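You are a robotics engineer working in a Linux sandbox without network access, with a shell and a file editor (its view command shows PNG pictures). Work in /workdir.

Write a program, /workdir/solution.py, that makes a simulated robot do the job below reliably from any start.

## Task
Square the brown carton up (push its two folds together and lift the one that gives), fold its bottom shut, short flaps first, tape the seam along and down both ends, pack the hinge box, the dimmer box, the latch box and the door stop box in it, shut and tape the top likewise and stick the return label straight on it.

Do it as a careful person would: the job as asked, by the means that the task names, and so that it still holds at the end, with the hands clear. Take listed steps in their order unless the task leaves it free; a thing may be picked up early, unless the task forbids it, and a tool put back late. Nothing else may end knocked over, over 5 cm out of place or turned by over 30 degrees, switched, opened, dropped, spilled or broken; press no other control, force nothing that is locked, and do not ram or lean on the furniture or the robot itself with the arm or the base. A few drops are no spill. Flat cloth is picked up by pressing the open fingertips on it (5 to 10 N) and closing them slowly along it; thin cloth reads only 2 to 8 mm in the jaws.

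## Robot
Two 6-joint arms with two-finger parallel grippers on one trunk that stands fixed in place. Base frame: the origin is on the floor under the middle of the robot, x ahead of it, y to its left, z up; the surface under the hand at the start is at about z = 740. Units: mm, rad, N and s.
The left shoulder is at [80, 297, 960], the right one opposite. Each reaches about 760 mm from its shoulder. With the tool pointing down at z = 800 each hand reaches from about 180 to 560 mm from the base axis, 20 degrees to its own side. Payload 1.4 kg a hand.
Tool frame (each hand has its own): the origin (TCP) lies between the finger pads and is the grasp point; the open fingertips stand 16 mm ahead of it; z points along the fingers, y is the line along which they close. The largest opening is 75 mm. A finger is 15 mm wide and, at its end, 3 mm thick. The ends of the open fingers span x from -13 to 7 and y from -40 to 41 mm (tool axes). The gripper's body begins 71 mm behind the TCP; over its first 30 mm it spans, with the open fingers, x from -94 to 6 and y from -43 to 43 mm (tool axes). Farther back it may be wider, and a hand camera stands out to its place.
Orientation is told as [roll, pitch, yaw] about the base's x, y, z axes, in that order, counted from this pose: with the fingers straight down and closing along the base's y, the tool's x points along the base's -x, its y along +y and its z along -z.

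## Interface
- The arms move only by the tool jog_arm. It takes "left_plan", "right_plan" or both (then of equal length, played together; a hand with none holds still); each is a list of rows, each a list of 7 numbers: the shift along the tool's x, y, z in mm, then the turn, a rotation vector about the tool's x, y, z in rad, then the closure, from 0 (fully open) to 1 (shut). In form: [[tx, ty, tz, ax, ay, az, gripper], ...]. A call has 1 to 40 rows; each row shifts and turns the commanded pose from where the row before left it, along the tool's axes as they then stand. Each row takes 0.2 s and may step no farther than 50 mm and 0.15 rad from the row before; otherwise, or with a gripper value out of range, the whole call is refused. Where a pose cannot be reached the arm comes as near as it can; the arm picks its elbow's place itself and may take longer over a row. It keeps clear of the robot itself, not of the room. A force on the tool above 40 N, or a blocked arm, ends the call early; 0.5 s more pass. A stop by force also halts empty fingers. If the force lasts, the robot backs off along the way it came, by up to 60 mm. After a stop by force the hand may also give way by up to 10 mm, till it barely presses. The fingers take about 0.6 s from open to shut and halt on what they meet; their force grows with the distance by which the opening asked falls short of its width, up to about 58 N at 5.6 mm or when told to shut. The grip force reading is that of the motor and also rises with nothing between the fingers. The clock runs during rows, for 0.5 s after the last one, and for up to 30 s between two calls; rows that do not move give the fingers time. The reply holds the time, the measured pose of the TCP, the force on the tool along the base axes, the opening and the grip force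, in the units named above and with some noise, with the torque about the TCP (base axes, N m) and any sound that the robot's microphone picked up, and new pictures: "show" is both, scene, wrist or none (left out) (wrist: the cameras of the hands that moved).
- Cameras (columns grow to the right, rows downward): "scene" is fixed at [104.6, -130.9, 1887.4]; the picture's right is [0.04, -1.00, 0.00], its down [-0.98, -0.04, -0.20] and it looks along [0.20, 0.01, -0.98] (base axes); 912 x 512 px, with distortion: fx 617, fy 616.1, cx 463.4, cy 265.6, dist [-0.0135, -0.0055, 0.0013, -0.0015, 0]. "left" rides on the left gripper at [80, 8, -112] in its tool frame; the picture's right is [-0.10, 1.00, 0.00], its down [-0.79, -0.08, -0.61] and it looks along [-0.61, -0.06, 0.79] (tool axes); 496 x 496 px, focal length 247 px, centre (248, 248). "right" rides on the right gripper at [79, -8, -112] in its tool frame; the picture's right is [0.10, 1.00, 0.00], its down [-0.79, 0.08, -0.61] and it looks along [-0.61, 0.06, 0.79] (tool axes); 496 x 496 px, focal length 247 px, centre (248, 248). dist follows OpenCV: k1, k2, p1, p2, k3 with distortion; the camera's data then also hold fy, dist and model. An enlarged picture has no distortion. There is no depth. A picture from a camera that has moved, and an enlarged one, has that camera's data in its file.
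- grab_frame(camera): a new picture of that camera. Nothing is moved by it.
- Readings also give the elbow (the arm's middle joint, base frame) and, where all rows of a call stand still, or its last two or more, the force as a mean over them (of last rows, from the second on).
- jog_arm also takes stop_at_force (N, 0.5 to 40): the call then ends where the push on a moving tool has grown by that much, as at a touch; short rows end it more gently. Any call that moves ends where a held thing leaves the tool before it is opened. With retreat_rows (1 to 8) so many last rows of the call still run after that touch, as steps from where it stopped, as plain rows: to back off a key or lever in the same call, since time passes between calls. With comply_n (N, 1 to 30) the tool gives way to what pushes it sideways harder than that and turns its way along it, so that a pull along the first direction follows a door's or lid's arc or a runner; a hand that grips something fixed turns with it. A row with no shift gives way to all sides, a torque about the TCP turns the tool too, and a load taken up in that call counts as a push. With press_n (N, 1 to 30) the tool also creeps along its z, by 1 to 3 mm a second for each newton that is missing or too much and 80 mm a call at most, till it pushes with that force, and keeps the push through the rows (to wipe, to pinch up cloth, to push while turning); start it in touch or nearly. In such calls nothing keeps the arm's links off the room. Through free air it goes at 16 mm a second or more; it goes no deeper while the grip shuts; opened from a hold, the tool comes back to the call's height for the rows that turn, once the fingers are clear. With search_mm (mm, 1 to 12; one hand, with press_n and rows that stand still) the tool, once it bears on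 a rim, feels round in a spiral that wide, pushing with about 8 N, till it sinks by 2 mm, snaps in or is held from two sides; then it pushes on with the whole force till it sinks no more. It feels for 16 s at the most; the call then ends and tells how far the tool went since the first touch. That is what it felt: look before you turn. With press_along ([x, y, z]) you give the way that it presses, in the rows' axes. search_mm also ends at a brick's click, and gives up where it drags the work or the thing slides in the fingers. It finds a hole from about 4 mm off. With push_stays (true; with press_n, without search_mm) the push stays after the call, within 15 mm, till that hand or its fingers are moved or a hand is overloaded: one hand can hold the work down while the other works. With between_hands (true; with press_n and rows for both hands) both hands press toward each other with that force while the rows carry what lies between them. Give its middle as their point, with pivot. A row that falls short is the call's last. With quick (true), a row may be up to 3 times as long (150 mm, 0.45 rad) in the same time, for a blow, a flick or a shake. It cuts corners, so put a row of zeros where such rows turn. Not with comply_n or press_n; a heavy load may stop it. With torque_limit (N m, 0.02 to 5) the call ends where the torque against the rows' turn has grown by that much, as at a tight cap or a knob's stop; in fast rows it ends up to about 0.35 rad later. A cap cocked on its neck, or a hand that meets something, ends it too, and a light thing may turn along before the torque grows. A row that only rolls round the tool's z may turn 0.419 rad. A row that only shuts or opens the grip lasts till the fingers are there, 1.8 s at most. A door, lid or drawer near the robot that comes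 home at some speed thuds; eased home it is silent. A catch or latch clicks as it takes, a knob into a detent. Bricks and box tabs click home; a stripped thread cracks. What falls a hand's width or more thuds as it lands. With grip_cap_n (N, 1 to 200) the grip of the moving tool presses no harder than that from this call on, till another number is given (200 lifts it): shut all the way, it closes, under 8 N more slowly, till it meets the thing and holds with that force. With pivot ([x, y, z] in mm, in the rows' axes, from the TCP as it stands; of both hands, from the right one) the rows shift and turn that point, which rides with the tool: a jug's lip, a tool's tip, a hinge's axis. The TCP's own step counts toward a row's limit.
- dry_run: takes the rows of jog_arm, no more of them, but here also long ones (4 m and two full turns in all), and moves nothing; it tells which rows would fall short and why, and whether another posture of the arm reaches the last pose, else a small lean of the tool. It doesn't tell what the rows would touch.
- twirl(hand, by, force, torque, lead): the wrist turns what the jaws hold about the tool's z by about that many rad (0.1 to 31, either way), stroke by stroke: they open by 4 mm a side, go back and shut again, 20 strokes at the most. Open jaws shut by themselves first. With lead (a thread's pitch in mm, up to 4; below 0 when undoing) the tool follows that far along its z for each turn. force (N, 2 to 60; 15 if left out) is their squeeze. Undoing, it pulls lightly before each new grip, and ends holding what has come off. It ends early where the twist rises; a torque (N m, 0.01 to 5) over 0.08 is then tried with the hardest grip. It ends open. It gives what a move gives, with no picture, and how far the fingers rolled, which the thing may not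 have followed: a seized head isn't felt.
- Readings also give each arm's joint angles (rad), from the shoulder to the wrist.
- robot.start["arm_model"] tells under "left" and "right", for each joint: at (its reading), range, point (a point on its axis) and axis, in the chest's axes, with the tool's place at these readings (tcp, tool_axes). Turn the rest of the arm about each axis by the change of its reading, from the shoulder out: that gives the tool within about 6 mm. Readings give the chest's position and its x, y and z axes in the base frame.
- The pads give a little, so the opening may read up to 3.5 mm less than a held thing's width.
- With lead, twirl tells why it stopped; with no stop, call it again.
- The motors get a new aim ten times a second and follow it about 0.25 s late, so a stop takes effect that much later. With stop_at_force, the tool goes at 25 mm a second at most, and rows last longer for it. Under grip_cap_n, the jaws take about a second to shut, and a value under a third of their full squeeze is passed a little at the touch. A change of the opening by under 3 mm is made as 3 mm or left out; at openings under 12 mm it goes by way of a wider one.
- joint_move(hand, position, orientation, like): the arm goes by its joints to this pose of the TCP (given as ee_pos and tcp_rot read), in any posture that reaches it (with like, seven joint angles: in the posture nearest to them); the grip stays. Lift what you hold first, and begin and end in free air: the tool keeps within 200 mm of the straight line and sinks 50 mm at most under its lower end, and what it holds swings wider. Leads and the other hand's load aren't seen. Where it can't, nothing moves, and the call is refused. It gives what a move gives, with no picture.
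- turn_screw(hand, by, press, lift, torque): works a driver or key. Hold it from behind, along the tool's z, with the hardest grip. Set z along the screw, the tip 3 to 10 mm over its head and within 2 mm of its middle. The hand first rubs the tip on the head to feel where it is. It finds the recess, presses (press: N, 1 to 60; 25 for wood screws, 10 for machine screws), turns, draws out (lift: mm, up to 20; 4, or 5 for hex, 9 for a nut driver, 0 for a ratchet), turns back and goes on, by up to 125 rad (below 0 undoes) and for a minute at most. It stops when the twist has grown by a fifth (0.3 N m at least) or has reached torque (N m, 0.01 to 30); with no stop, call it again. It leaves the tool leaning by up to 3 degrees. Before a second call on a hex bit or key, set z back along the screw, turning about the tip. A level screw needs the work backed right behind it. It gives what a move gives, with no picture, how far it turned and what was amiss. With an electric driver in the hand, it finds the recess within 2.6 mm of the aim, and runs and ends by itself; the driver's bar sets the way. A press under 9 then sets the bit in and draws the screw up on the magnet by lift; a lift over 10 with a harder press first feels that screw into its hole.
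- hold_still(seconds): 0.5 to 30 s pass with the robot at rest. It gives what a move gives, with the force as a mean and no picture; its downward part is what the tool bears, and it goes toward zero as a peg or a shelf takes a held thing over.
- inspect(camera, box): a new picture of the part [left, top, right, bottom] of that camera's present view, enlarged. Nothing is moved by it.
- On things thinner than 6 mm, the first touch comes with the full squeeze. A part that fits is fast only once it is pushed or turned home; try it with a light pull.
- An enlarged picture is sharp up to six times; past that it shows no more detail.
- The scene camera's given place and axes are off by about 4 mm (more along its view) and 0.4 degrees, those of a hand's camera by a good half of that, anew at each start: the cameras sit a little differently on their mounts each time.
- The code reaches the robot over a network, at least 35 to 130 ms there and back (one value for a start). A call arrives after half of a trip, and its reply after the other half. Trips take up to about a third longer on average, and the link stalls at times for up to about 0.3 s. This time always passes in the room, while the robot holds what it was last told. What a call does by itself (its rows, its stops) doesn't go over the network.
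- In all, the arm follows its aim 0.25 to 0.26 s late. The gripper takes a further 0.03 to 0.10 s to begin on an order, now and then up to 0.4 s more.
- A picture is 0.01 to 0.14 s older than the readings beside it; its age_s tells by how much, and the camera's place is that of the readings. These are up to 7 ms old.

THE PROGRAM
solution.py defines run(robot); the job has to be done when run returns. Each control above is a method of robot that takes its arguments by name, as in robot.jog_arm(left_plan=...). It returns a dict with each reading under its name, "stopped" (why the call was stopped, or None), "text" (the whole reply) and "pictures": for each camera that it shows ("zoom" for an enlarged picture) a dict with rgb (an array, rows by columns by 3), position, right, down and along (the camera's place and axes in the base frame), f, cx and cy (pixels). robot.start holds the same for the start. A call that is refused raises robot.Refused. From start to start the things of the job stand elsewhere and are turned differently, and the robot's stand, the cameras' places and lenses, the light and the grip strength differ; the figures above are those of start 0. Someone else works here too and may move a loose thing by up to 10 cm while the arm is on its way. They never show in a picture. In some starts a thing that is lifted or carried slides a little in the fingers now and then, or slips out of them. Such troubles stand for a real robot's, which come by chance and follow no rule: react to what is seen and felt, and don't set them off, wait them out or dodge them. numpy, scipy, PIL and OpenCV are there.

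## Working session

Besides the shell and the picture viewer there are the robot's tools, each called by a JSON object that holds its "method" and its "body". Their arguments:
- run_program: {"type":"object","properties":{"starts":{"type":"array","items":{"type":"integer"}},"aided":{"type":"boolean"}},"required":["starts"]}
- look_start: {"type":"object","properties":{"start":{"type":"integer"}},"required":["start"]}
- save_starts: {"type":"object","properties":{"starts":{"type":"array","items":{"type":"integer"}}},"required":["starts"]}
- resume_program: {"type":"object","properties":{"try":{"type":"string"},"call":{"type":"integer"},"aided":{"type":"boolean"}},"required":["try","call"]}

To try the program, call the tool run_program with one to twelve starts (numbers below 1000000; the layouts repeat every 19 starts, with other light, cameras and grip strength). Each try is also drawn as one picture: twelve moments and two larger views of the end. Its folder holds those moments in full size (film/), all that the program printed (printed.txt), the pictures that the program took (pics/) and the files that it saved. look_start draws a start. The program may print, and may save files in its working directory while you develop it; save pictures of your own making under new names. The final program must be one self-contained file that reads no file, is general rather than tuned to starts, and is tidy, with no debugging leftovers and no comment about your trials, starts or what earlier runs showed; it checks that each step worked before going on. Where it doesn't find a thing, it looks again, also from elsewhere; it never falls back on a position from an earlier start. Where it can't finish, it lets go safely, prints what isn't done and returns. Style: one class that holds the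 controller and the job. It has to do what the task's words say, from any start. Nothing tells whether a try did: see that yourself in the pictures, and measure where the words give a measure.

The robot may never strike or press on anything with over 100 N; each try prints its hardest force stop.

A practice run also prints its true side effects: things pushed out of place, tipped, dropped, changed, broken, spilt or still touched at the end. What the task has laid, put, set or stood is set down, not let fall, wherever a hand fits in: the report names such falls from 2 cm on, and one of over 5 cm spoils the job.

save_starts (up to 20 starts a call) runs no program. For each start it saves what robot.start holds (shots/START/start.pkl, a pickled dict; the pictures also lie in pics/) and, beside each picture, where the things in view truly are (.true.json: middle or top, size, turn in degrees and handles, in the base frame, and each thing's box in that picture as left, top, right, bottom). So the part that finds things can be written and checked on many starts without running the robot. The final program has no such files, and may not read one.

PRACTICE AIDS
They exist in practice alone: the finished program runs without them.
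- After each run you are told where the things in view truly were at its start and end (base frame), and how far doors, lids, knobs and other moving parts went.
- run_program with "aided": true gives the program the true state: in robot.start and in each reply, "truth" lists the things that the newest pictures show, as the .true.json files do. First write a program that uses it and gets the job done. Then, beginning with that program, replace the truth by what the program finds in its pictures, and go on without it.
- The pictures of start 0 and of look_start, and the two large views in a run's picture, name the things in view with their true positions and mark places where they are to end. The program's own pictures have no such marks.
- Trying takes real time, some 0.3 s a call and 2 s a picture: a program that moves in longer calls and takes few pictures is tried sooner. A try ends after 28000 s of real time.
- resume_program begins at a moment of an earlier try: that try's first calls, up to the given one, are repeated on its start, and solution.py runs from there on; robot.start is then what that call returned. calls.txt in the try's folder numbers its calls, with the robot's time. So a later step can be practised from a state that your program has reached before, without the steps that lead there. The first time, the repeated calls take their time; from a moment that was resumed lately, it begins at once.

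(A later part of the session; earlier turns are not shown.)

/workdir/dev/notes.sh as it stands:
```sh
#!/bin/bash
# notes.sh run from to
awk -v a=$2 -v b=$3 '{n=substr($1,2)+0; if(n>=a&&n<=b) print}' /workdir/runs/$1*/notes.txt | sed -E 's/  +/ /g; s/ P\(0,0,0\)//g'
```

{"method": "run_program", "body": {"starts": [24,28,31,34,38,39,40,41], "aided": true}}

```text
start 24: the program ran to its end; ended at 1134 s after 890 calls; force stops 0; side effects: none; picture: runs/090_start24/film.png
truly, at the start (base frame, mm): brown carton middle [474.0, 213.0, 742.0], turned -101.0 degrees; hinge box middle [397.0, 406.0, 754.0], turned 146.0 degrees; brown carton inside top [430.0, 221.0, 828.0], turned -101.0 degrees; dimmer box middle [590.0, 495.0, 759.0], turned -67.0 degrees; latch box middle [759.0, 445.0, 756.0], turned 168.0 degrees; door stop box middle [674.0, 348.0, 757.0], turned 130.0 degrees; return label middle [531.0, -358.0, 815.0], turned -101.0 degrees; brown carton back bottom flap middle [350.0, 64.0, 752.0], turned to 0.0 degrees (shut 90.0, open 0.0); brown carton left bottom flap middle [392.0, 264.0, 749.0], turned to 0.0 degrees (shut 90.0, open 0.0); brown carton front bottom flap middle [382.0, 230.0, 742.0], turned to 0.0 degrees (shut 90.0, open 0.0); brown carton back wall middle [442.0, 46.0, 752.0], turned to 178.0 degrees (shut 90.0, open 0.0); brown carton left wall middle [481.0, 247.0, 749.0], turned to 2.0 degrees (shut 90.0, open 0.0); brown carton back top flap middle [534.0, 28.0, 752.0], turned to 0.0 degrees (shut 90.0, open 0.0); brown carton left top flap middle [569.0, 230.0, 749.0], turned to 0.0 degrees (shut 90.0, open 0.0); brown carton front top flap middle [566.0, 195.0, 742.0], turned to 0.0 degrees (shut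 90.0, open 0.0); red tape gun middle [512.0, -191.0, 769.0], turned -2.0 degrees
truly, at the end (base frame, mm): brown carton middle [440.0, 53.0, 792.0], turned 6.0 degrees; return label middle [454.0, -78.0, 845.0], turned -83.0 degrees; brown carton back top flap middle [456.0, -77.0, 843.0], turned to 90.2 degrees (shut 90.0, open 0.0); brown carton left top flap middle [372.0, -41.0, 839.0], turned to 90.0 degrees (shut 90.0, open 0.0); brown carton back wall middle [461.0, -120.0, 792.0], turned to 90.8 degrees (shut 90.0, open 0.0); brown carton left wall middle [329.0, -47.0, 792.0], turned to 89.2 degrees (shut 90.0, open 0.0); red tape gun middle [516.0, -192.0, 769.0], turned -2.0 degrees; label feeder middle [556.0, -363.0, 777.0], turned -101.0 degrees; brown carton front top flap middle [445.0, 10.0, 843.0], turned to 90.2 degrees (shut 90.0, open 0.0); brown carton right top flap middle [529.0, -25.0, 839.0], turned to 90.0 degrees (shut 90.0, open 0.0); brown carton back bottom flap middle [456.0, -77.0, 742.0], turned to 90.0 degrees (shut 90.0, open 0.0); brown carton left bottom flap middle [372.0, -41.0, 745.0], turned to 89.7 degrees (shut 90.0, open 0.0); brown carton front bottom flap middle [445.0, 10.0, 742.0], turned to 90.0 degrees (shut 90.0, open 0.0); brown carton right wall middle [572.0, -20.0, 792.0], turned to 89.2 degrees (shut 90.0, open 0.0)
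truly, parts that move: brown carton back bottom flap turns from 90 (shut) to 0 (open) degrees: 0 at the start, -17.3 to 90.3 on the way, 90 at the end; brown carton left bottom flap turns from 90 (shut) to 0 (open) degrees: 0 at the start, 0 to 144.3 on the way, 89.7 at the end; brown carton front bottom flap turns from 90 (shut) to 0 (open) degrees: 0 at the start, -24.5 to 90.3 on the way, 90 at the end; brown carton back wall turns from 90 (shut) to 0 (open) degrees: 178 at the start, 45 to 178 on the way, 90.8 at the end; brown carton left wall turns from 90 (shut) to 0 (open) degrees: 2 at the start, 2 to 135 on the way, 89.2 at the end; brown carton back top flap turns from 90 (shut) to 0 (open) degrees: 0 at the start, -17.8 to 90.3 on the way, 90.2 at the end; brown carton left top flap turns from 90 (shut) to 0 (open) degrees: 0 at the start, -0.6 to 131.4 on the way, 90 at the end; brown carton front top flap turns from 90 (shut) to 0 (open) degrees: 0 at the start, -14.1 to 90.3 on the way, 90.2 at the end
  dimmer box moved 8.9 #615
DONE label #890

start 28: the program ran to its end; ended at 1101 s after 825 calls; force stops 0; side effects: none; picture: runs/090_start28/film.png
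truly, at the start (base frame, mm): brown carton middle [420.0, 145.0, 742.0], turned -73.0 degrees; hinge box middle [354.0, 449.0, 754.0], turned -154.0 degrees; brown carton inside top [378.0, 132.0, 828.0], turned -73.0 degrees; dimmer box middle [634.0, 457.0, 759.0], turned -34.0 degrees; latch box middle [480.0, 369.0, 756.0], turned -67.0 degrees; door stop box middle [673.0, 332.0, 757.0], turned -54.0 degrees; return label middle [523.0, -399.0, 815.0], turned -73.0 degrees; brown carton back bottom flap middle [380.0, -45.0, 752.0], turned to 0.0 degrees (shut 90.0, open 0.0); brown carton front bottom flap middle [330.0, 118.0, 742.0], turned to 0.0 degrees (shut 90.0, open 0.0); brown carton right bottom flap middle [393.0, -77.0, 745.0], turned to -0.0 degrees (shut 90.0, open 0.0); brown carton left bottom flap middle [324.0, 152.0, 749.0], turned to 0.0 degrees (shut 90.0, open 0.0); brown carton back wall middle [469.0, -18.0, 752.0], turned to 178.0 degrees (shut 90.0, open 0.0); brown carton right wall middle [480.0, -52.0, 745.0], turned to 2.0 degrees (shut 90.0, open 0.0); brown carton left wall middle [410.0, 178.0, 749.0], turned to 2.0 degrees (shut 90.0, open 0.0); brown carton back top flap middle [559.0, 9.0, 752.0], turned to 0.0 degrees (shut 90.0, open 0.0); brown carton front top flap middle [510.0, 172.0, 742.0], turned to 0.0 degrees (shut 90.0, open 0.0)
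truly, at the end (base frame, mm): brown carton middle [463.0, 60.0, 792.0], turned 5.0 degrees; return label middle [475.0, -68.0, 845.0], turned -85.0 degrees; brown carton left top flap middle [394.0, -33.0, 839.0], turned to 89.9 degrees (shut 90.0, open 0.0); brown carton left wall middle [351.0, -37.0, 792.0], turned to 89.1 degrees (shut 90.0, open 0.0); brown carton back top flap middle [477.0, -69.0, 843.0], turned to 90.2 degrees (shut 90.0, open 0.0); brown carton back wall middle [481.0, -112.0, 792.0], turned to 90.9 degrees (shut 90.0, open 0.0); brown carton front top flap middle [467.0, 17.0, 843.0], turned to 90.1 degrees (shut 90.0, open 0.0); brown carton right top flap middle [551.0, -19.0, 839.0], turned to 89.9 degrees (shut 90.0, open 0.0); red tape gun middle [510.0, -218.0, 769.0], turned 3.0 degrees; brown carton right wall middle [594.0, -15.0, 792.0], turned to 89.1 degrees (shut 90.0, open 0.0); label feeder middle [547.0, -391.0, 777.0], turned -73.0 degrees
truly, parts that move: brown carton back bottom flap turns from 90 (shut) to 0 (open) degrees: 0 at the start, -17.2 to 90.3 on the way, 90 at the end; brown carton front bottom flap turns from 90 (shut) to 0 (open) degrees: 0 at the start, -24.7 to 90.3 on the way, 90 at the end; brown carton right bottom flap turns from 90 (shut) to 0 (open) degrees: -0 at the start, -0.3 to 139.9 on the way, 89.7 at the end; brown carton left bottom flap turns from 90 (shut) to 0 (open) degrees: 0 at the start, -0.5 to 143.2 on the way, 89.7 at the end; brown carton back wall turns from 90 (shut) to 0 (open) degrees: 178 at the start, 45 to 178 on the way, 90.9 at the end; brown carton right wall turns from 90 (shut) to 0 (open) degrees: 2 at the start, 2 to 135 on the way, 89.1 at the end; brown carton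 left wall turns from 90 (shut) to 0 (open) degrees: 2 at the start, 2 to 135 on the way, 89.1 at the end; brown carton back top flap turns from 90 (shut) to 0 (open) degrees: 0 at the start, -16.5 to 90.3 on the way, 90.2 at the end
  dimmer box moved 42.3 #454
  dimmer box moved 40.5 #460
  door stop box moved 9.6 #494
  hinge box moved 12.9 #560
DONE label #825

start 31: the program ran to its end; ended at 1109 s after 843 calls; force stops 0; side effects: none; picture: runs/090_start31/film.png
truly, at the start (base frame, mm): brown carton middle [405.0, 134.0, 742.0], turned -94.0 degrees; hinge box middle [249.0, 319.0, 754.0], turned -92.0 degrees; brown carton inside top [360.0, 137.0, 828.0], turned -94.0 degrees; dimmer box middle [339.0, 334.0, 759.0], turned -106.0 degrees; latch box middle [455.0, 304.0, 756.0], turned -171.0 degrees; door stop box middle [622.0, 338.0, 757.0], turned 82.0 degrees; return label middle [547.0, -427.0, 815.0], turned -80.0 degrees; brown carton back bottom flap middle [300.0, -29.0, 752.0], turned to 0.0 degrees (shut 90.0, open 0.0); brown carton right bottom flap middle [301.0, -64.0, 745.0], turned to -0.0 degrees (shut 90.0, open 0.0); brown carton back wall middle [393.0, -36.0, 752.0], turned to 178.0 degrees (shut 90.0, open 0.0); brown carton right wall middle [391.0, -71.0, 745.0], turned to 2.0 degrees (shut 90.0, open 0.0); brown carton left bottom flap middle [318.0, 175.0, 749.0], turned to 0.0 degrees (shut 90.0, open 0.0); brown carton front bottom flap middle [311.0, 140.0, 742.0], turned to 0.0 degrees (shut 90.0, open 0.0); brown carton left wall middle [407.0, 169.0, 749.0], turned to 2.0 degrees (shut 90.0, open 0.0); brown carton back top flap middle [487.0, -42.0, 752.0], turned to 0.0 degrees (shut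 90.0, open 0.0); brown carton right top flap middle [481.0, -77.0, 745.0], turned to -0.0 degrees (shut 90.0, open 0.0)
truly, at the end (base frame, mm): brown carton middle [442.0, 63.0, 792.0], turned 6.0 degrees; return label middle [458.0, -67.0, 845.0], turned -84.0 degrees; brown carton left top flap middle [374.0, -31.0, 839.0], turned to 90.0 degrees (shut 90.0, open 0.0); brown carton back top flap middle [457.0, -67.0, 843.0], turned to 90.2 degrees (shut 90.0, open 0.0); brown carton left wall middle [331.0, -36.0, 792.0], turned to 89.1 degrees (shut 90.0, open 0.0); brown carton back wall middle [462.0, -109.0, 792.0], turned to 90.9 degrees (shut 90.0, open 0.0); brown carton front top flap middle [446.0, 20.0, 843.0], turned to 90.2 degrees (shut 90.0, open 0.0); red tape gun middle [475.0, -257.0, 769.0], turned -1.0 degrees; brown carton left bottom flap middle [374.0, -31.0, 745.0], turned to 89.7 degrees (shut 90.0, open 0.0); brown carton right top flap middle [530.0, -16.0, 839.0], turned to 90.0 degrees (shut 90.0, open 0.0); brown carton right wall middle [573.0, -11.0, 792.0], turned to 89.1 degrees (shut 90.0, open 0.0); label feeder middle [573.0, -422.0, 777.0], turned -80.0 degrees
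truly, parts that move: brown carton back bottom flap turns from 90 (shut) to 0 (open) degrees: 0 at the start, -16.7 to 90.3 on the way, 90 at the end; brown carton right bottom flap turns from 90 (shut) to 0 (open) degrees: -0 at the start, -0.4 to 135 on the way, 89.7 at the end; brown carton back wall turns from 90 (shut) to 0 (open) degrees: 178 at the start, 45 to 178 on the way, 90.9 at the end; brown carton right wall turns from 90 (shut) to 0 (open) degrees: 2 at the start, 2 to 135 on the way, 89.1 at the end; brown carton left bottom flap turns from 90 (shut) to 0 (open) degrees: 0 at the start, -0.1 to 140.3 on the way, 89.7 at the end; brown carton front bottom flap turns from 90 (shut) to 0 (open) degrees: 0 at the start, -25.4 to 90.3 on the way, 90 at the end; brown carton left wall turns from 90 (shut) to 0 (open) degrees: 2 at the start, 2 to 135 on the way, 89.1 at the end; brown carton back top flap turns from 90 (shut) to 0 (open) degrees: 0 at the start, -18.2 to 90.3 on the way, 90.2 at the end
  hinge box moved 13.6 #572
DONE label #843

start 34: the program ran to its end; ended at 1138 s after 858 calls; force stops 0; side effects: none; picture: runs/090_start34/film.png
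truly, at the start (base frame, mm): hinge box middle [397.0, 365.0, 754.0], turned -91.0 degrees; brown carton inside top [461.0, 145.0, 828.0], turned -90.0 degrees; dimmer box middle [484.0, 365.0, 759.0], turned -92.0 degrees; latch box middle [571.0, 364.0, 756.0], turned -88.0 degrees; door stop box middle [715.0, 397.0, 757.0], turned 93.0 degrees; return label middle [603.0, -381.0, 815.0], turned -90.0 degrees; brown carton back bottom flap middle [411.0, -25.0, 752.0], turned to 0.0 degrees (shut 90.0, open 0.0); brown carton back wall middle [505.0, -25.0, 752.0], turned to 178.0 degrees (shut 90.0, open 0.0); brown carton front bottom flap middle [412.0, 145.0, 742.0], turned to 0.0 degrees (shut 90.0, open 0.0); brown carton left bottom flap middle [416.0, 180.0, 749.0], turned to 0.0 degrees (shut 90.0, open 0.0); red tape gun middle [523.0, -246.0, 769.0], turned 2.0 degrees; brown carton back top flap middle [599.0, -26.0, 752.0], turned to 0.0 degrees (shut 90.0, open 0.0); brown carton left wall middle [506.0, 180.0, 749.0], turned to 2.0 degrees (shut 90.0, open 0.0); brown carton front top flap middle [600.0, 144.0, 742.0], turned to 0.0 degrees (shut 90.0, open 0.0)
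truly, at the end (base frame, mm): brown carton middle [477.0, 65.0, 792.0], turned 7.0 degrees; return label middle [492.0, -63.0, 845.0], turned -83.0 degrees; brown carton left top flap middle [411.0, -30.0, 839.0], turned to 90.0 degrees (shut 90.0, open 0.0); brown carton back top flap middle [496.0, -64.0, 843.0], turned to 90.2 degrees (shut 90.0, open 0.0); brown carton back wall middle [502.0, -107.0, 792.0], turned to 90.9 degrees (shut 90.0, open 0.0); brown carton left wall middle [368.0, -36.0, 792.0], turned to 89.1 degrees (shut 90.0, open 0.0); red tape gun middle [524.0, -245.0, 769.0], turned 2.0 degrees; brown carton front top flap middle [482.0, 22.0, 843.0], turned to 90.2 degrees (shut 90.0, open 0.0); brown carton left bottom flap middle [411.0, -30.0, 745.0], turned to 89.7 degrees (shut 90.0, open 0.0); brown carton right top flap middle [567.0, -11.0, 839.0], turned to 90.0 degrees (shut 90.0, open 0.0); label feeder middle [629.0, -381.0, 777.0], turned -90.0 degrees; brown carton right wall middle [610.0, -5.0, 792.0], turned to 89.1 degrees (shut 90.0, open 0.0)
truly, parts that move: brown carton back bottom flap turns from 90 (shut) to 0 (open) degrees: 0 at the start, -17.6 to 90.3 on the way, 90 at the end; brown carton back wall turns from 90 (shut) to 0 (open) degrees: 178 at the start, 45 to 178 on the way, 90.9 at the end; brown carton front bottom flap turns from 90 (shut) to 0 (open) degrees: 0 at the start, -24.6 to 90.3 on the way, 90 at the end; brown carton left bottom flap turns from 90 (shut) to 0 (open) degrees: 0 at the start, 0 to 140.9 on the way, 89.7 at the end; brown carton back top flap turns from 90 (shut) to 0 (open) degrees: 0 at the start, -23.1 to 90.3 on the way, 90.2 at the end; brown carton left wall turns from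 90 (shut) to 0 (open) degrees: 2 at the start, 2 to 135 on the way, 89.1 at the end; brown carton front top flap turns from 90 (shut) to 0 (open) degrees: 0 at the start, -10.2 to 90.3 on the way, 90.2 at the end; brown carton left top flap turns from 90 (shut) to 0 (open) degrees: 0 at the start, -0.5 to 129 on the way, 90 at the end
  [231] STOP stopped in row 3 (right hand): the held thing left the tool; the commanded pose is now the
  [233] the gun slipped out
While fetching the tape gun, the gun slipped out.
  gun moved 36.6 #238
  !! room right -2.6 call 367
  latch box moved 8.6 #470
  [515] the door stop box was missed
While packing, the door stop box was missed.
  door stop box moved 21.8 #520
  gun moved 16.1 #677
DONE label #858

start 38: the program ran to its end; ended at 1184 s after 919 calls; force stops 0; side effects: none; picture: runs/090_start38/film.png
truly, at the start (base frame, mm): brown carton middle [248.0, 116.0, 742.0], turned -84.0 degrees; hinge box middle [212.0, 306.0, 754.0], turned -147.0 degrees; brown carton inside top [204.0, 111.0, 828.0], turned -84.0 degrees; dimmer box middle [343.0, 360.0, 759.0], turned -47.0 degrees; latch box middle [533.0, 53.0, 756.0], turned 119.0 degrees; door stop box middle [477.0, 191.0, 757.0], turned -150.0 degrees; return label middle [315.0, -545.0, 815.0], turned -67.0 degrees; brown carton back wall middle [266.0, -53.0, 752.0], turned to 178.0 degrees (shut 90.0, open 0.0); brown carton back top flap middle [359.0, -44.0, 752.0], turned to 0.0 degrees (shut 90.0, open 0.0); brown carton back bottom flap middle [172.0, -63.0, 752.0], turned to 0.0 degrees (shut 90.0, open 0.0); brown carton left top flap middle [334.0, 160.0, 749.0], turned to 0.0 degrees (shut 90.0, open 0.0); brown carton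 left wall middle [244.0, 151.0, 749.0], turned to 2.0 degrees (shut 90.0, open 0.0); brown carton front top flap middle [341.0, 125.0, 742.0], turned to 0.0 degrees (shut 90.0, open 0.0); brown carton front bottom flap middle [155.0, 106.0, 742.0], turned to 0.0 degrees (shut 90.0, open 0.0); brown carton left bottom flap middle [155.0, 141.0, 749.0], turned to 0.0 degrees (shut 90.0, open 0.0); red tape gun middle [380.0, -359.0, 769.0], turned 3.0 degrees
truly, at the end (base frame, mm): brown carton middle [453.0, 60.0, 792.0], turned 5.0 degrees; return label middle [466.0, -69.0, 845.0], turned -84.0 degrees; red tape gun middle [389.0, -361.0, 769.0], turned 4.0 degrees; brown carton back top flap middle [468.0, -70.0, 843.0], turned to 90.2 degrees (shut 90.0, open 0.0); brown carton left top flap middle [384.0, -33.0, 839.0], turned to 89.9 degrees (shut 90.0, open 0.0); brown carton back wall middle [472.0, -113.0, 792.0], turned to 90.9 degrees (shut 90.0, open 0.0); brown carton front top flap middle [457.0, 17.0, 843.0], turned to 90.1 degrees (shut 90.0, open 0.0); brown carton left wall middle [341.0, -38.0, 792.0], turned to 89.1 degrees (shut 90.0, open 0.0); brown carton right top flap middle [541.0, -20.0, 839.0], turned to 89.9 degrees (shut 90.0, open 0.0); brown carton left bottom flap middle [384.0, -33.0, 745.0], turned to 89.7 degrees (shut 90.0, open 0.0); label feeder middle [339.0, -535.0, 777.0], turned -67.0 degrees; brown carton right wall middle [584.0, -15.0, 792.0], turned to 89.1 degrees (shut 90.0, open 0.0)
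truly, parts that move: brown carton back wall turns from 90 (shut) to 0 (open) degrees: 178 at the start, 45 to 178 on the way, 90.9 at the end; brown carton back top flap turns from 90 (shut) to 0 (open) degrees: 0 at the start, -17.5 to 90.3 on the way, 90.2 at the end; brown carton back bottom flap turns from 90 (shut) to 0 (open) degrees: 0 at the start, -21.2 to 90.3 on the way, 90 at the end; brown carton left top flap turns from 90 (shut) to 0 (open) degrees: 0 at the start, -0.5 to 127.9 on the way, 89.9 at the end; brown carton left wall turns from 90 (shut) to 0 (open) degrees: 2 at the start, 2 to 135 on the way, 89.1 at the end; brown carton front top flap turns from 90 (shut) to 0 (open) degrees: 0 at the start, -16.2 to 90.3 on the way, 90.1 at the end; brown carton front bottom flap turns from 90 (shut) to 0 (open) degrees: 0 at the start, -24.9 to 90.3 on the way, 90 at the end; brown carton left bottom flap turns from 90 (shut) to 0 (open) degrees: 0 at the start, 0 to 142.5 on the way, 89.7 at the end
  !! room left -0.1 call 88
  !! room left -0.1 call 94
  dimmer box moved 11.7 #97
!! grasp 0 -6
  gun moved 14.0 #210
  [378] STOP stopped in row 39 (right hand): the held thing left the tool; the commanded pose is now th
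While moving the tape gun, the right arm was stopped on its way.
  gun moved 63.6 #386
  dimmer box moved 14.5 #555
!! grasp 0 -6
  gun moved 10.1 #856
DONE label #919

start 39: the program ran to its end; ended at 1067 s after 825 calls; force stops 0; side effects: none; picture: runs/090_start39/film.png
truly, at the start (base frame, mm): brown carton middle [363.0, 109.0, 742.0], turned -73.0 degrees; hinge box middle [378.0, 297.0, 754.0], turned -175.0 degrees; brown carton inside top [320.0, 96.0, 828.0], turned -73.0 degrees; dimmer box middle [314.0, 411.0, 759.0], turned 138.0 degrees; latch box middle [612.0, 282.0, 756.0], turned -78.0 degrees; door stop box middle [457.0, 453.0, 757.0], turned -34.0 degrees; return label middle [436.0, -440.0, 815.0], turned -78.0 degrees; brown carton back bottom flap middle [322.0, -81.0, 752.0], turned to 0.0 degrees (shut 90.0, open 0.0); brown carton front bottom flap middle [273.0, 82.0, 742.0], turned to 0.0 degrees (shut 90.0, open 0.0); brown carton left bottom flap middle [267.0, 117.0, 749.0], turned to 0.0 degrees (shut 90.0, open 0.0); brown carton right bottom flap middle [335.0, -114.0, 745.0], turned to -0.0 degrees (shut 90.0, open 0.0); brown carton back wall middle [412.0, -54.0, 752.0], turned to 178.0 degrees (shut 90.0, open 0.0); brown carton left wall middle [353.0, 142.0, 749.0], turned to 2.0 degrees (shut 90.0, open 0.0); brown carton right wall middle [422.0, -88.0, 745.0], turned to 2.0 degrees (shut 90.0, open 0.0); brown carton left top flap middle [439.0, 168.0, 749.0], turned to 0.0 degrees (shut 90.0, open 0.0); brown carton back top flap middle [502.0, -28.0, 752.0], turned to 0.0 degrees (shut 90.0, open 0.0)
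truly, at the end (base frame, mm): brown carton middle [437.0, 74.0, 792.0], turned 8.0 degrees; return label middle [454.0, -52.0, 845.0], turned -82.0 degrees; brown carton left top flap middle [372.0, -22.0, 839.0], turned to 90.0 degrees (shut 90.0, open 0.0); brown carton left wall middle [329.0, -29.0, 792.0], turned to 89.2 degrees (shut 90.0, open 0.0); brown carton back top flap middle [457.0, -55.0, 843.0], turned to 90.2 degrees (shut 90.0, open 0.0); brown carton back wall middle [463.0, -97.0, 792.0], turned to 90.8 degrees (shut 90.0, open 0.0); brown carton front top flap middle [443.0, 32.0, 843.0], turned to 90.2 degrees (shut 90.0, open 0.0); brown carton left bottom flap middle [372.0, -22.0, 745.0], turned to 89.7 degrees (shut 90.0, open 0.0); brown carton right top flap middle [528.0, -1.0, 839.0], turned to 90.0 degrees (shut 90.0, open 0.0); brown carton back bottom flap middle [457.0, -55.0, 742.0], turned to 90.0 degrees (shut 90.0, open 0.0); red tape gun middle [507.0, -229.0, 769.0], turned 5.0 degrees; brown carton right wall middle [571.0, 6.0, 792.0], turned to 89.2 degrees (shut 90.0, open 0.0); label feeder middle [462.0, -435.0, 777.0], turned -78.0 degrees
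truly, parts that move: brown carton back bottom flap turns from 90 (shut) to 0 (open) degrees: 0 at the start, -17 to 90.3 on the way, 90 at the end; brown carton front bottom flap turns from 90 (shut) to 0 (open) degrees: 0 at the start, -25.1 to 90.3 on the way, 90 at the end; brown carton left bottom flap turns from 90 (shut) to 0 (open) degrees: 0 at the start, 0 to 137.7 on the way, 89.7 at the end; brown carton right bottom flap turns from 90 (shut) to 0 (open) degrees: -0 at the start, -0 to 128.3 on the way, 89.7 at the end; brown carton back wall turns from 90 (shut) to 0 (open) degrees: 178 at the start, 45 to 178 on the way, 90.8 at the end; brown carton left wall turns from 90 (shut) to 0 (open) degrees: 2 at the start, 2 to 135 on the way, 89.2 at the end; brown carton right wall turns from 90 (shut) to 0 (open) degrees: 2 at the start, 2 to 135 on the way, 89.2 at the end; brown carton left top flap turns from 90 (shut) to 0 (open) degrees: 0 at the start, -0.8 to 126 on the way, 90 at the end
  dimmer box moved 9.9 #403
  dimmer box moved 13.3 #559
DONE label #825

start 40: the program ran to its end; ended at 619 s after 453 calls; force stops 0; side effects: none; picture: runs/090_start40/film.png
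truly, at the start (base frame, mm): hinge box middle [350.0, 395.0, 754.0], turned 94.0 degrees; brown carton inside top [479.0, 269.0, 828.0], turned -93.0 degrees; dimmer box middle [431.0, 543.0, 759.0], turned 0.0 degrees; latch box middle [686.0, 470.0, 756.0], turned -144.0 degrees; door stop box middle [557.0, 471.0, 757.0], turned -9.0 degrees; return label middle [524.0, -342.0, 815.0], turned -77.0 degrees; brown carton right bottom flap middle [424.0, 67.0, 745.0], turned to -0.0 degrees (shut 90.0, open 0.0); brown carton back bottom flap middle [421.0, 102.0, 752.0], turned to 0.0 degrees (shut 90.0, open 0.0); brown carton right wall middle [513.0, 62.0, 745.0], turned to 2.0 degrees (shut 90.0, open 0.0); brown carton back wall middle [515.0, 97.0, 752.0], turned to 178.0 degrees (shut 90.0, open 0.0); brown carton front bottom flap middle [430.0, 272.0, 742.0], turned to 0.0 degrees (shut 90.0, open 0.0); red tape gun middle [519.0, -145.0, 769.0], turned 7.0 degrees; brown carton left bottom flap middle [436.0, 307.0, 749.0], turned to 0.0 degrees (shut 90.0, open 0.0); brown carton right top flap middle [603.0, 58.0, 745.0], turned to -0.0 degrees (shut 90.0, open 0.0); brown carton back top flap middle [609.0, 93.0, 752.0], turned to 0.0 degrees (shut 90.0, open 0.0); brown carton left wall middle [526.0, 302.0, 749.0], turned to 2.0 degrees (shut 90.0, open 0.0)
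truly, at the end (base frame, mm): brown carton middle [461.0, 7.0, 876.0], turned -20.0 degrees; hinge box middle [350.0, 395.0, 754.0], turned 94.0 degrees; brown carton inside top [490.0, 88.0, 921.0], turned -20.0 degrees; latch box middle [686.0, 470.0, 756.0], turned -144.0 degrees; door stop box middle [557.0, 471.0, 757.0], turned -9.0 degrees; return label middle [524.0, -342.0, 815.0], turned -77.0 degrees; brown carton left wall middle [376.0, 129.0, 876.0], turned to 89.4 degrees (shut 90.0, open 0.0); brown carton left bottom flap middle [416.0, 114.0, 923.0], turned to 90.0 degrees (shut 90.0, open 0.0); brown carton back bottom flap middle [506.0, 129.0, 927.0], turned to 90.3 degrees (shut 90.0, open 0.0); brown carton left top flap middle [376.0, 129.0, 787.0], turned to 0.0 degrees (shut 90.0, open 0.0); brown carton back wall middle [520.0, 170.0, 876.0], turned to 90.6 degrees (shut 90.0, open 0.0); brown carton front bottom flap middle [475.0, 47.0, 927.0], turned to 90.3 degrees (shut 90.0, open 0.0); brown carton right wall middle [605.0, 47.0, 876.0], turned to 89.4 degrees (shut 90.0, open 0.0); brown carton right bottom flap middle [565.0, 62.0, 923.0], turned to 90.0 degrees (shut 90.0, open 0.0); label feeder middle [549.0, -336.0, 777.0], turned -77.0 degrees; red tape gun middle [421.0, -259.0, 769.0], turned 61.0 degrees
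truly, parts that move: brown carton right bottom flap turns from 90 (shut) to 0 (open) degrees: -0 at the start, -0.6 to 122 on the way, 90 at the end; brown carton back bottom flap turns from 90 (shut) to 0 (open) degrees: 0 at the start, -17.5 to 90.3 on the way, 90.3 at the end; brown carton right wall turns from 90 (shut) to 0 (open) degrees: 2 at the start, 2 to 135 on the way, 89.4 at the end; brown carton back wall turns from 90 (shut) to 0 (open) degrees: 178 at the start, 45 to 178 on the way, 90.6 at the end; brown carton front bottom flap turns from 90 (shut) to 0 (open) degrees: 0 at the start, -29.6 to 90.3 on the way, 90.3 at the end; brown carton left bottom flap turns from 90 (shut) to 0 (open) degrees: 0 at the start, -0.2 to 142 on the way, 90 at the end; brown carton right top flap turns from 90 (shut) to 0 (open) degrees: -0 at the start, -0 to -0 on the way, -0 at the end; brown carton back top flap turns from 90 (shut) to 0 (open) degrees: 0 at the start, -1 to 2.6 on the way, 0 at the end
  [179] the right hand was held back
While shutting and taping, the right hand was held back.
# right the near flap [32, -62, 0] 3 (0.0s)
  !! room right -1.8 call 355
  !! room right -1.0 call 363
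  !! room right -3.9 call 364
  !! room right -5.3 call 365
  !! room right -5.8 call 366
  !! room right -11.2 call 367
While shutting and taping, out of reach.
  !! room right -5.0 call 367
  !! room right -2.9 call 414
  !! room right -2.3 call 422
  !! room right -5.1 call 423
  !! room right -6.6 call 424
  !! room right -7.1 call 425
  !! room right -12.5 call 426
While shutting and taping, out of reach.
  !! room right -5.9 call 426
FAILED in taped0 #453 Failed('shutting and taping did not succeed') [('repeat', 1297)]

start 41: the program ran to its end; ended at 1132 s after 814 calls; force stops 0; side effects: none; picture: runs/090_start41/film.png
truly, at the start (base frame, mm): brown carton middle [454.0, 94.0, 742.0], turned -91.0 degrees; hinge box middle [422.0, 362.0, 754.0], turned 162.0 degrees; brown carton inside top [410.0, 95.0, 828.0], turned -91.0 degrees; dimmer box middle [612.0, 295.0, 759.0], turned -5.0 degrees; latch box middle [541.0, 393.0, 756.0], turned 92.0 degrees; door stop box middle [653.0, 150.0, 757.0], turned -8.0 degrees; return label middle [547.0, -432.0, 815.0], turned -91.0 degrees; brown carton back bottom flap middle [358.0, -74.0, 752.0], turned to 0.0 degrees (shut 90.0, open 0.0); brown carton back wall middle [452.0, -75.0, 752.0], turned to 178.0 degrees (shut 90.0, open 0.0); brown carton front bottom flap middle [360.0, 96.0, 742.0], turned to 0.0 degrees (shut 90.0, open 0.0); brown carton left bottom flap middle [365.0, 131.0, 749.0], turned to 0.0 degrees (shut 90.0, open 0.0); brown carton left wall middle [455.0, 130.0, 749.0], turned to 2.0 degrees (shut 90.0, open 0.0); brown carton back top flap middle [545.0, -77.0, 752.0], turned to 0.0 degrees (shut 90.0, open 0.0); red tape gun middle [467.0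, -297.0, 769.0], turned 1.0 degrees; brown carton front top flap middle [548.0, 93.0, 742.0], turned to 0.0 degrees (shut 90.0, open 0.0); brown carton left top flap middle [545.0, 128.0, 749.0], turned to 0.0 degrees (shut 90.0, open 0.0)
truly, at the end (base frame, mm): brown carton middle [455.0, 53.0, 792.0], turned 4.0 degrees; dimmer box middle [404.0, -1.0, 766.0], turned -177.0 degrees; return label middle [465.0, -80.0, 845.0], turned -86.0 degrees; brown carton back top flap middle [465.0, -77.0, 843.0], turned to 90.2 degrees (shut 90.0, open 0.0); brown carton left top flap middle [383.0, -38.0, 839.0], turned to 89.9 degrees (shut 90.0, open 0.0); brown carton back wall middle [468.0, -121.0, 792.0], turned to 90.9 degrees (shut 90.0, open 0.0); red tape gun middle [476.0, -298.0, 769.0], turned 1.0 degrees; brown carton left wall middle [340.0, -42.0, 792.0], turned to 89.1 degrees (shut 90.0, open 0.0); brown carton front top flap middle [458.0, 10.0, 843.0], turned to 90.2 degrees (shut 90.0, open 0.0); brown carton right top flap middle [540.0, -30.0, 839.0], turned to 89.9 degrees (shut 90.0, open 0.0); label feeder middle [573.0, -432.0, 777.0], turned -91.0 degrees; brown carton right wall middle [583.0, -27.0, 792.0], turned to 89.1 degrees (shut 90.0, open 0.0)
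truly, parts that move: brown carton back bottom flap turns from 90 (shut) to 0 (open) degrees: 0 at the start, -15.8 to 90.3 on the way, 90 at the end; brown carton back wall turns from 90 (shut) to 0 (open) degrees: 178 at the start, 45.3 to 178 on the way, 90.9 at the end; brown carton front bottom flap turns from 90 (shut) to 0 (open) degrees: 0 at the start, -25 to 90.3 on the way, 90 at the end; brown carton left bottom flap turns from 90 (shut) to 0 (open) degrees: 0 at the start, 0 to 143.7 on the way, 89.7 at the end; brown carton left wall turns from 90 (shut) to 0 (open) degrees: 2 at the start, 2 to 103.7 on the way, 89.1 at the end; brown carton back top flap turns from 90 (shut) to 0 (open) degrees: 0 at the start, -17.3 to 90.3 on the way, 90.2 at the end; brown carton front top flap turns from 90 (shut) to 0 (open) degrees: 0 at the start, -11.6 to 90.3 on the way, 90.2 at the end; brown carton left top flap turns from 90 (shut) to 0 (open) degrees: 0 at the start, -0.7 to 127.9 on the way, 89.9 at the end
  [144] the carton was moved
While shutting and taping, the carton was moved.
  door stop box moved 72.1 #504
  held #704 gun [-9.6 -0.1  3.8  0.3  2.5  0. ] 61.6
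  gun moved 8.8 #749
DONE label #814
```

```bash
cd /workdir && grep -E " (spots|carton #|seam|TROUBLE|silent|tint|turned|pin)" runs/090_start40/notes.txt | sed -E 's/  +/ /g; s/ P\(0,0,0\)//g' | cut -c1-190; dev/notes.sh 090_start40 172 180 | cut -c1-150
```

```text
#23 spots (455,5,22) (470,80,63) (435,85,18) |l e(2,2,-2) w0 |r e(1,-2,-2) w0
#29 carton #29 (517,263,-3) sq2 sc86 err(-6,-5,0,0) (0,0,0,0) (0,0,0,0)
#34 carton #34 (520,266,-3) sq2 sc81 err(-4,-1,0,0) (0,0,0,0) (0,0,0,0)
#60 carton #60 (520,267,-4) sq26 sc82 err(-5,-5,0,0) (0,0,0,0) (0,0,0,0)
#65 carton #65 (521,270,-4) sq27 sc83 err(-4,-2,0,1) (0,0,0,0) (0,0,0,0)
#94 carton #94 (504,107,-4) sq80 sc26 err(-5,-3,0,-1) (0,0,0,0) (0,0,0,0)
#124 carton #124 (504,106,-4) sq80 sc83 err(-5,-3,0,-1) (0,0,0,0) (0,0,0,0)
#128 carton #128 (504,108,-4) sq80 sc82 err(-6,-2,-1,-1) (0,0,0,0) (0,0,0,0)
#139 carton #139 (484,22,-6) sq69 sc-11 err(-5,-4,-1,0) (0,0,0,0) (0,0,0,1)
#145 carton #145 (487,19,-5) sq71 sc76 err(-2,-6,0,2) (0,0,-2,0) (0,0,0,0)
#178 TROUBLE the right hand was held back |l e(3,4,-4) P(-1,0,-5) w3 |r e(2,8,25) P(1,2,-10) w44 Bbf=-7 lbf=76 lw=87 rbf=84 (381,-12,876) -69.0
#187 carton #187 (456,13,21) sq89 sc69 err(-7,-3,0,3) (76,53,-5,-1) (0,0,0,0)
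#216 turned |l e(-2,0,-3) P(0,-1,-6) w3 |r e(-6,-1,12) w3 Bbf=42 fbf=-29 lbf=84 lw=87 rbf=88 (427,6,876) -28.0
#240 pin |l e(-3,6,-4) P(0,0,-18) w46 |r e(-2,-2,2) w0 Bbf=90 fbf=90 lbf=90 lw=89 rbf=90 (445,6,876) -23.0
#252 carton #252 (471,80,66) sq89 sc72 err(-8,6,0,0) (90,90,90,90) (0,0,0,0)
#252 seam 1 0.0 35.3 |l e(-3,6,-4) P(0,0,-18) w46 |r e(-4,-2,-6) w22
#329 carton #329 (487,86,70) sq89 sc62 err(-4,5,0,1) (90,90,90,90) (0,0,0,0)
#334 tint [87.9 82.2 79.4 80.5 80.4 80.1 80.9 80.6 77.5 79.5 80.1 84.7] |l e(-2,3,0) w74 |r e(-4,-4,-2) w75
#334 tint [64.1 17.9 2.1 4.5] |l e(-2,3,0) w74 |r e(-4,-4,-2) w75
#334 tint [nan nan nan nan] |l e(-2,3,0) w74 |r e(-4,-4,-2) w75
#349 carton #349 (486,84,70) sq89 sc74 err(-6,6,0,1) (90,90,90,90) (0,0,0,0)
#349 seam 14 2.0 0.4 |l e(-5,1,-3) P(0,0,-18) w46 |r e(-4,-2,-4) w22
#389 carton #389 (488,86,70) sq90 sc81 err(-4,5,0,1) (90,90,90,90) (0,0,0,0)
#394 tint [90.2 82. 78.5 82.7 81.3 80.1 79.9 82.6 77.4 84.3 79.2 84.9] |l e(-2,2,-1) w74 |r e(-3,-2,-1) w75
#394 tint [61. 33.6 1.7 1.3] |l e(-2,2,-1) w74 |r e(-3,-2,-1) w75
#394 tint [nan nan nan nan] |l e(-2,2,-1) w74 |r e(-3,-2,-1) w75
#408 carton #408 (486,84,70) sq90 sc76 err(-6,6,0,1) (90,90,90,90) (0,0,0,0)
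#408 seam 14 2.0 0.6 |l e(-7,2,-4) P(0,0,-18) w46 |r e(-4,-2,-4) w22
#448 carton #448 (485,86,70) sq90 sc81 err(-4,5,-1,1) (90,90,90,90) (0,0,0,0)
#453 tint [86.6 82.1 78.3 79.4 79.2 78. 81. 78.6 79.3 79.4 79.1 84.8] |l e(-4,2,2) w74 |r e(-5,-5,-1) w75
#453 tint [67.9 28. 2.7 4.3] |l e(-4,2,2) w74 |r e(-5,-5,-1) w75
#453 tint [nan nan nan nan] |l e(-4,2,2) w74 |r e(-5,-5,-1) w75
#172 push 30 |l e(0,0,-4) P(1,-3,-5) w3 |r e(2,-8,1) P(-1,3,-3) w34
#173 push 42 |l e(0,0,-4) P(1,-3,-5) w3 |r e(5,-13,5) P(-1,3,-4) w46
#174 push 55 |l e(1,0,-3) P(1,-2,-5) w3 |r e(4,-10,4) P(-1,4,-5) w52
#175 push 70 |l e(1,1,-4) P(1,-2,-5) w3 |r e(2,-1,-3) P(-1,4,-6) w52
#176 push 85 |l e(2,3,-4) P(0,-1,-5) w3 |r e(3,-1,3) P(0,3,-6) w52
#177 push 100 |l e(2,3,-4) P(0,0,-5) w3 |r e(4,-1,17) P(0,2,-6) w52
#178 push 112 |l e(3,4,-4) P(-1,0,-5) w3 |r e(2,8,25) P(1,2,-10) w44
#178 TROUBLE the right hand was held back |l e(3,4,-4) P(-1,0,-5) w3 |r e(2,8,25) P(1,2,-10) w44 Bbf=-7 lbf=76 lw=87 rbf=84 (381,-12,876) -69.0
```

```bash
cd /workdir && dev/notes.sh 090_start40 253 272 | cut -c1-150; dev/notes.sh 090_start40 350 367 | cut -c1-150; grep -n "room %s" -B4 -A4 dev/harness.py | cut -c1-220; python3 -c "
import cv2,numpy as np
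a=[cv2.imread('runs/090_start40/%s.png'%n) for n in ('n178','v332')]
cv2.imwrite('/tmp/m.png',np.hstack([x[:512,100:850] for x in a]))"
```

```text
#257 held [-1.9 -0.1 -1.7 0.2 -2.1 0.2] 42.8 |l e(-3,6,-4) P(0,0,-18) w46 |r e(-4,-1,-9) w22
#258 roll -149.5 6 [ -9.4 -143.5 -8.6] |l e(0,2,-3) P(0,0,-18) w46 |r e(-9,-6,-15) w22
#259 roll -140.5 6 [ -2.7 -137.9 2.6] |l e(0,1,-2) P(0,0,-18) w46 |r e(-3,-1,-3) P(0,0,1) w22
#260 roll -136.5 6 [ -1.4 -137.5 3.7] |l e(0,1,-2) P(0,0,-18) w46 |r e(0,-2,-2) P(0,0,1) w22
#261 roll -132.5 6 [ -1.3 -134.9 8.1] |l e(0,0,-2) P(1,-1,-18) w46 |r e(2,-2,2) P(-2,1,1) w22
#262 roll -131.5 6 [ -0.3 -130.9 7.4] |l e(1,1,-1) P(2,-1,-18) w46 |r e(-1,0,1) P(-4,3,1) w22
#263 roll -131.5 6 [ 0.1 -128.7 6.8] |l e(1,1,-1) P(3,-2,-18) w46 |r e(-2,1,1) P(-6,4,0) w22
#264 roll -131.5 15 [ 1.6 -128.5 20.9] |l e(-1,1,-3) P(2,-2,-18) w46 |r e(-2,3,6) P(-5,3,1) w22
#265 roll -131.5 24 [ 1. -127.4 25.4] |l e(-2,2,-3) P(3,-2,-18) w46 |r e(-3,3,1) P(-5,4,1) w22
#266 roll -131.5 33 [ 1.3 -126.9 34.9] |l e(-1,2,-2) P(3,-2,-18) w46 |r e(-4,3,2) P(-5,4,1) w22
#267 roll -131.5 39 [ 0.5 -127.2 39.7] |l e(-1,1,-3) P(4,-3,-18) w46 |r e(-4,2,1) P(-5,3,1) w22
#268 roll -131.5 42 [ 0.5 -128.6 41.4] |l e(-1,1,-2) P(3,-3,-18) w46 |r e(-2,2,-1) P(-4,3,1) w22
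#269 roll -131.5 43 [ 1.4 -133.7 46.4] |l e(1,0,0) P(2,-2,-18) w46 |r e(3,0,3) P(-1,2,1) w22
#270 roll -131.5 54 [ 2.4 -132.5 59.2] |l e(1,0,-1) P(1,-2,-18) w46 |r e(2,2,5) P(0,1,1) w22
#271 roll -131.5 66 [ 0.9 -129.7 65.4] |l e(1,0,-1) P(1,-2,-18) w46 |r e(-1,2,-1) P(0,1,0) w22
#272 roll -128.5 70.2 [ -0.1 -127.7 67.8] |l e(1,0,-3) P(1,-2,-18) w46 |r e(-1,0,-2) P(0,1,0) w22
#354 held [-2.7 -0.2 -0.8 0.4 -1.6 0.2] 42.0 |l e(-5,1,-3) P(0,0,-18) w46 |r e(-3,-5,-9) w22
#355 roll -149.5 6 [ -10.2 -144.2 1.5] |l e(-1,0,-2) P(0,0,-18) w46 |r e(-8,-8,-4) w22
#356 roll -140.5 6 [ -3.5 -136.7 -9.2] |l e(0,-1,-1) P(0,0,-18) w46 |r e(-5,-2,-15) P(1,1,0) w22
#357 roll -136.5 6 [ -0.9 -136.3 7.5] |l e(0,-1,-1) P(0,0,-18) w46 |r e(0,-1,1) P(0,1,1) w22
#358 roll -132.5 6 [ 0.3 -133.9 4.5] |l e(1,0,-2) P(1,0,-18) w46 |r e(1,0,-2) P(-1,1,1) w22
#359 roll -131.5 6 [ 1.1 -130.7 7.7] |l e(1,0,-1) P(2,-1,-18) w46 |r e(0,1,2) P(-4,2,1) w22
#360 roll -131.5 6 [ 0.8 -128.4 8.3] |l e(1,0,-2) P(3,-1,-18) w46 |r e(-3,2,2) P(-6,3,1) w22
#361 roll -131.5 15 [ 0.1 -128.5 18.7] |l e(0,0,-1) P(2,-1,-18) w46 |r e(-3,1,4) P(-5,3,1) w22
#362 roll -131.5 24 [ 0.7 -128.1 27.9] |l e(0,1,-1) P(3,-1,-18) w46 |r e(-3,2,4) P(-5,3,1) w22
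#363 roll -131.5 33 [ 0.3 -126.9 37.1] |l e(-2,1,-2) P(3,-1,-18) w46 |r e(-4,2,4) P(-5,3,1) w22
#364 roll -131.5 39 [ -0.2 -126.8 38. ] |l e(-1,1,-1) P(3,-1,-18) w46 |r e(-4,1,-1) P(-5,3,0) w22
#365 roll -131.5 42 [ -0.7 -128.1 45.2] |l e(-1,1,-2) P(3,-1,-18) w46 |r e(-3,0,3) P(-4,3,1) w22
#366 roll -131.5 43 [ -2.1 -133. 41.4] |l e(0,0,0) P(2,-1,-18) w46 |r e(1,-2,-2) P(-1,2,0) w22
```

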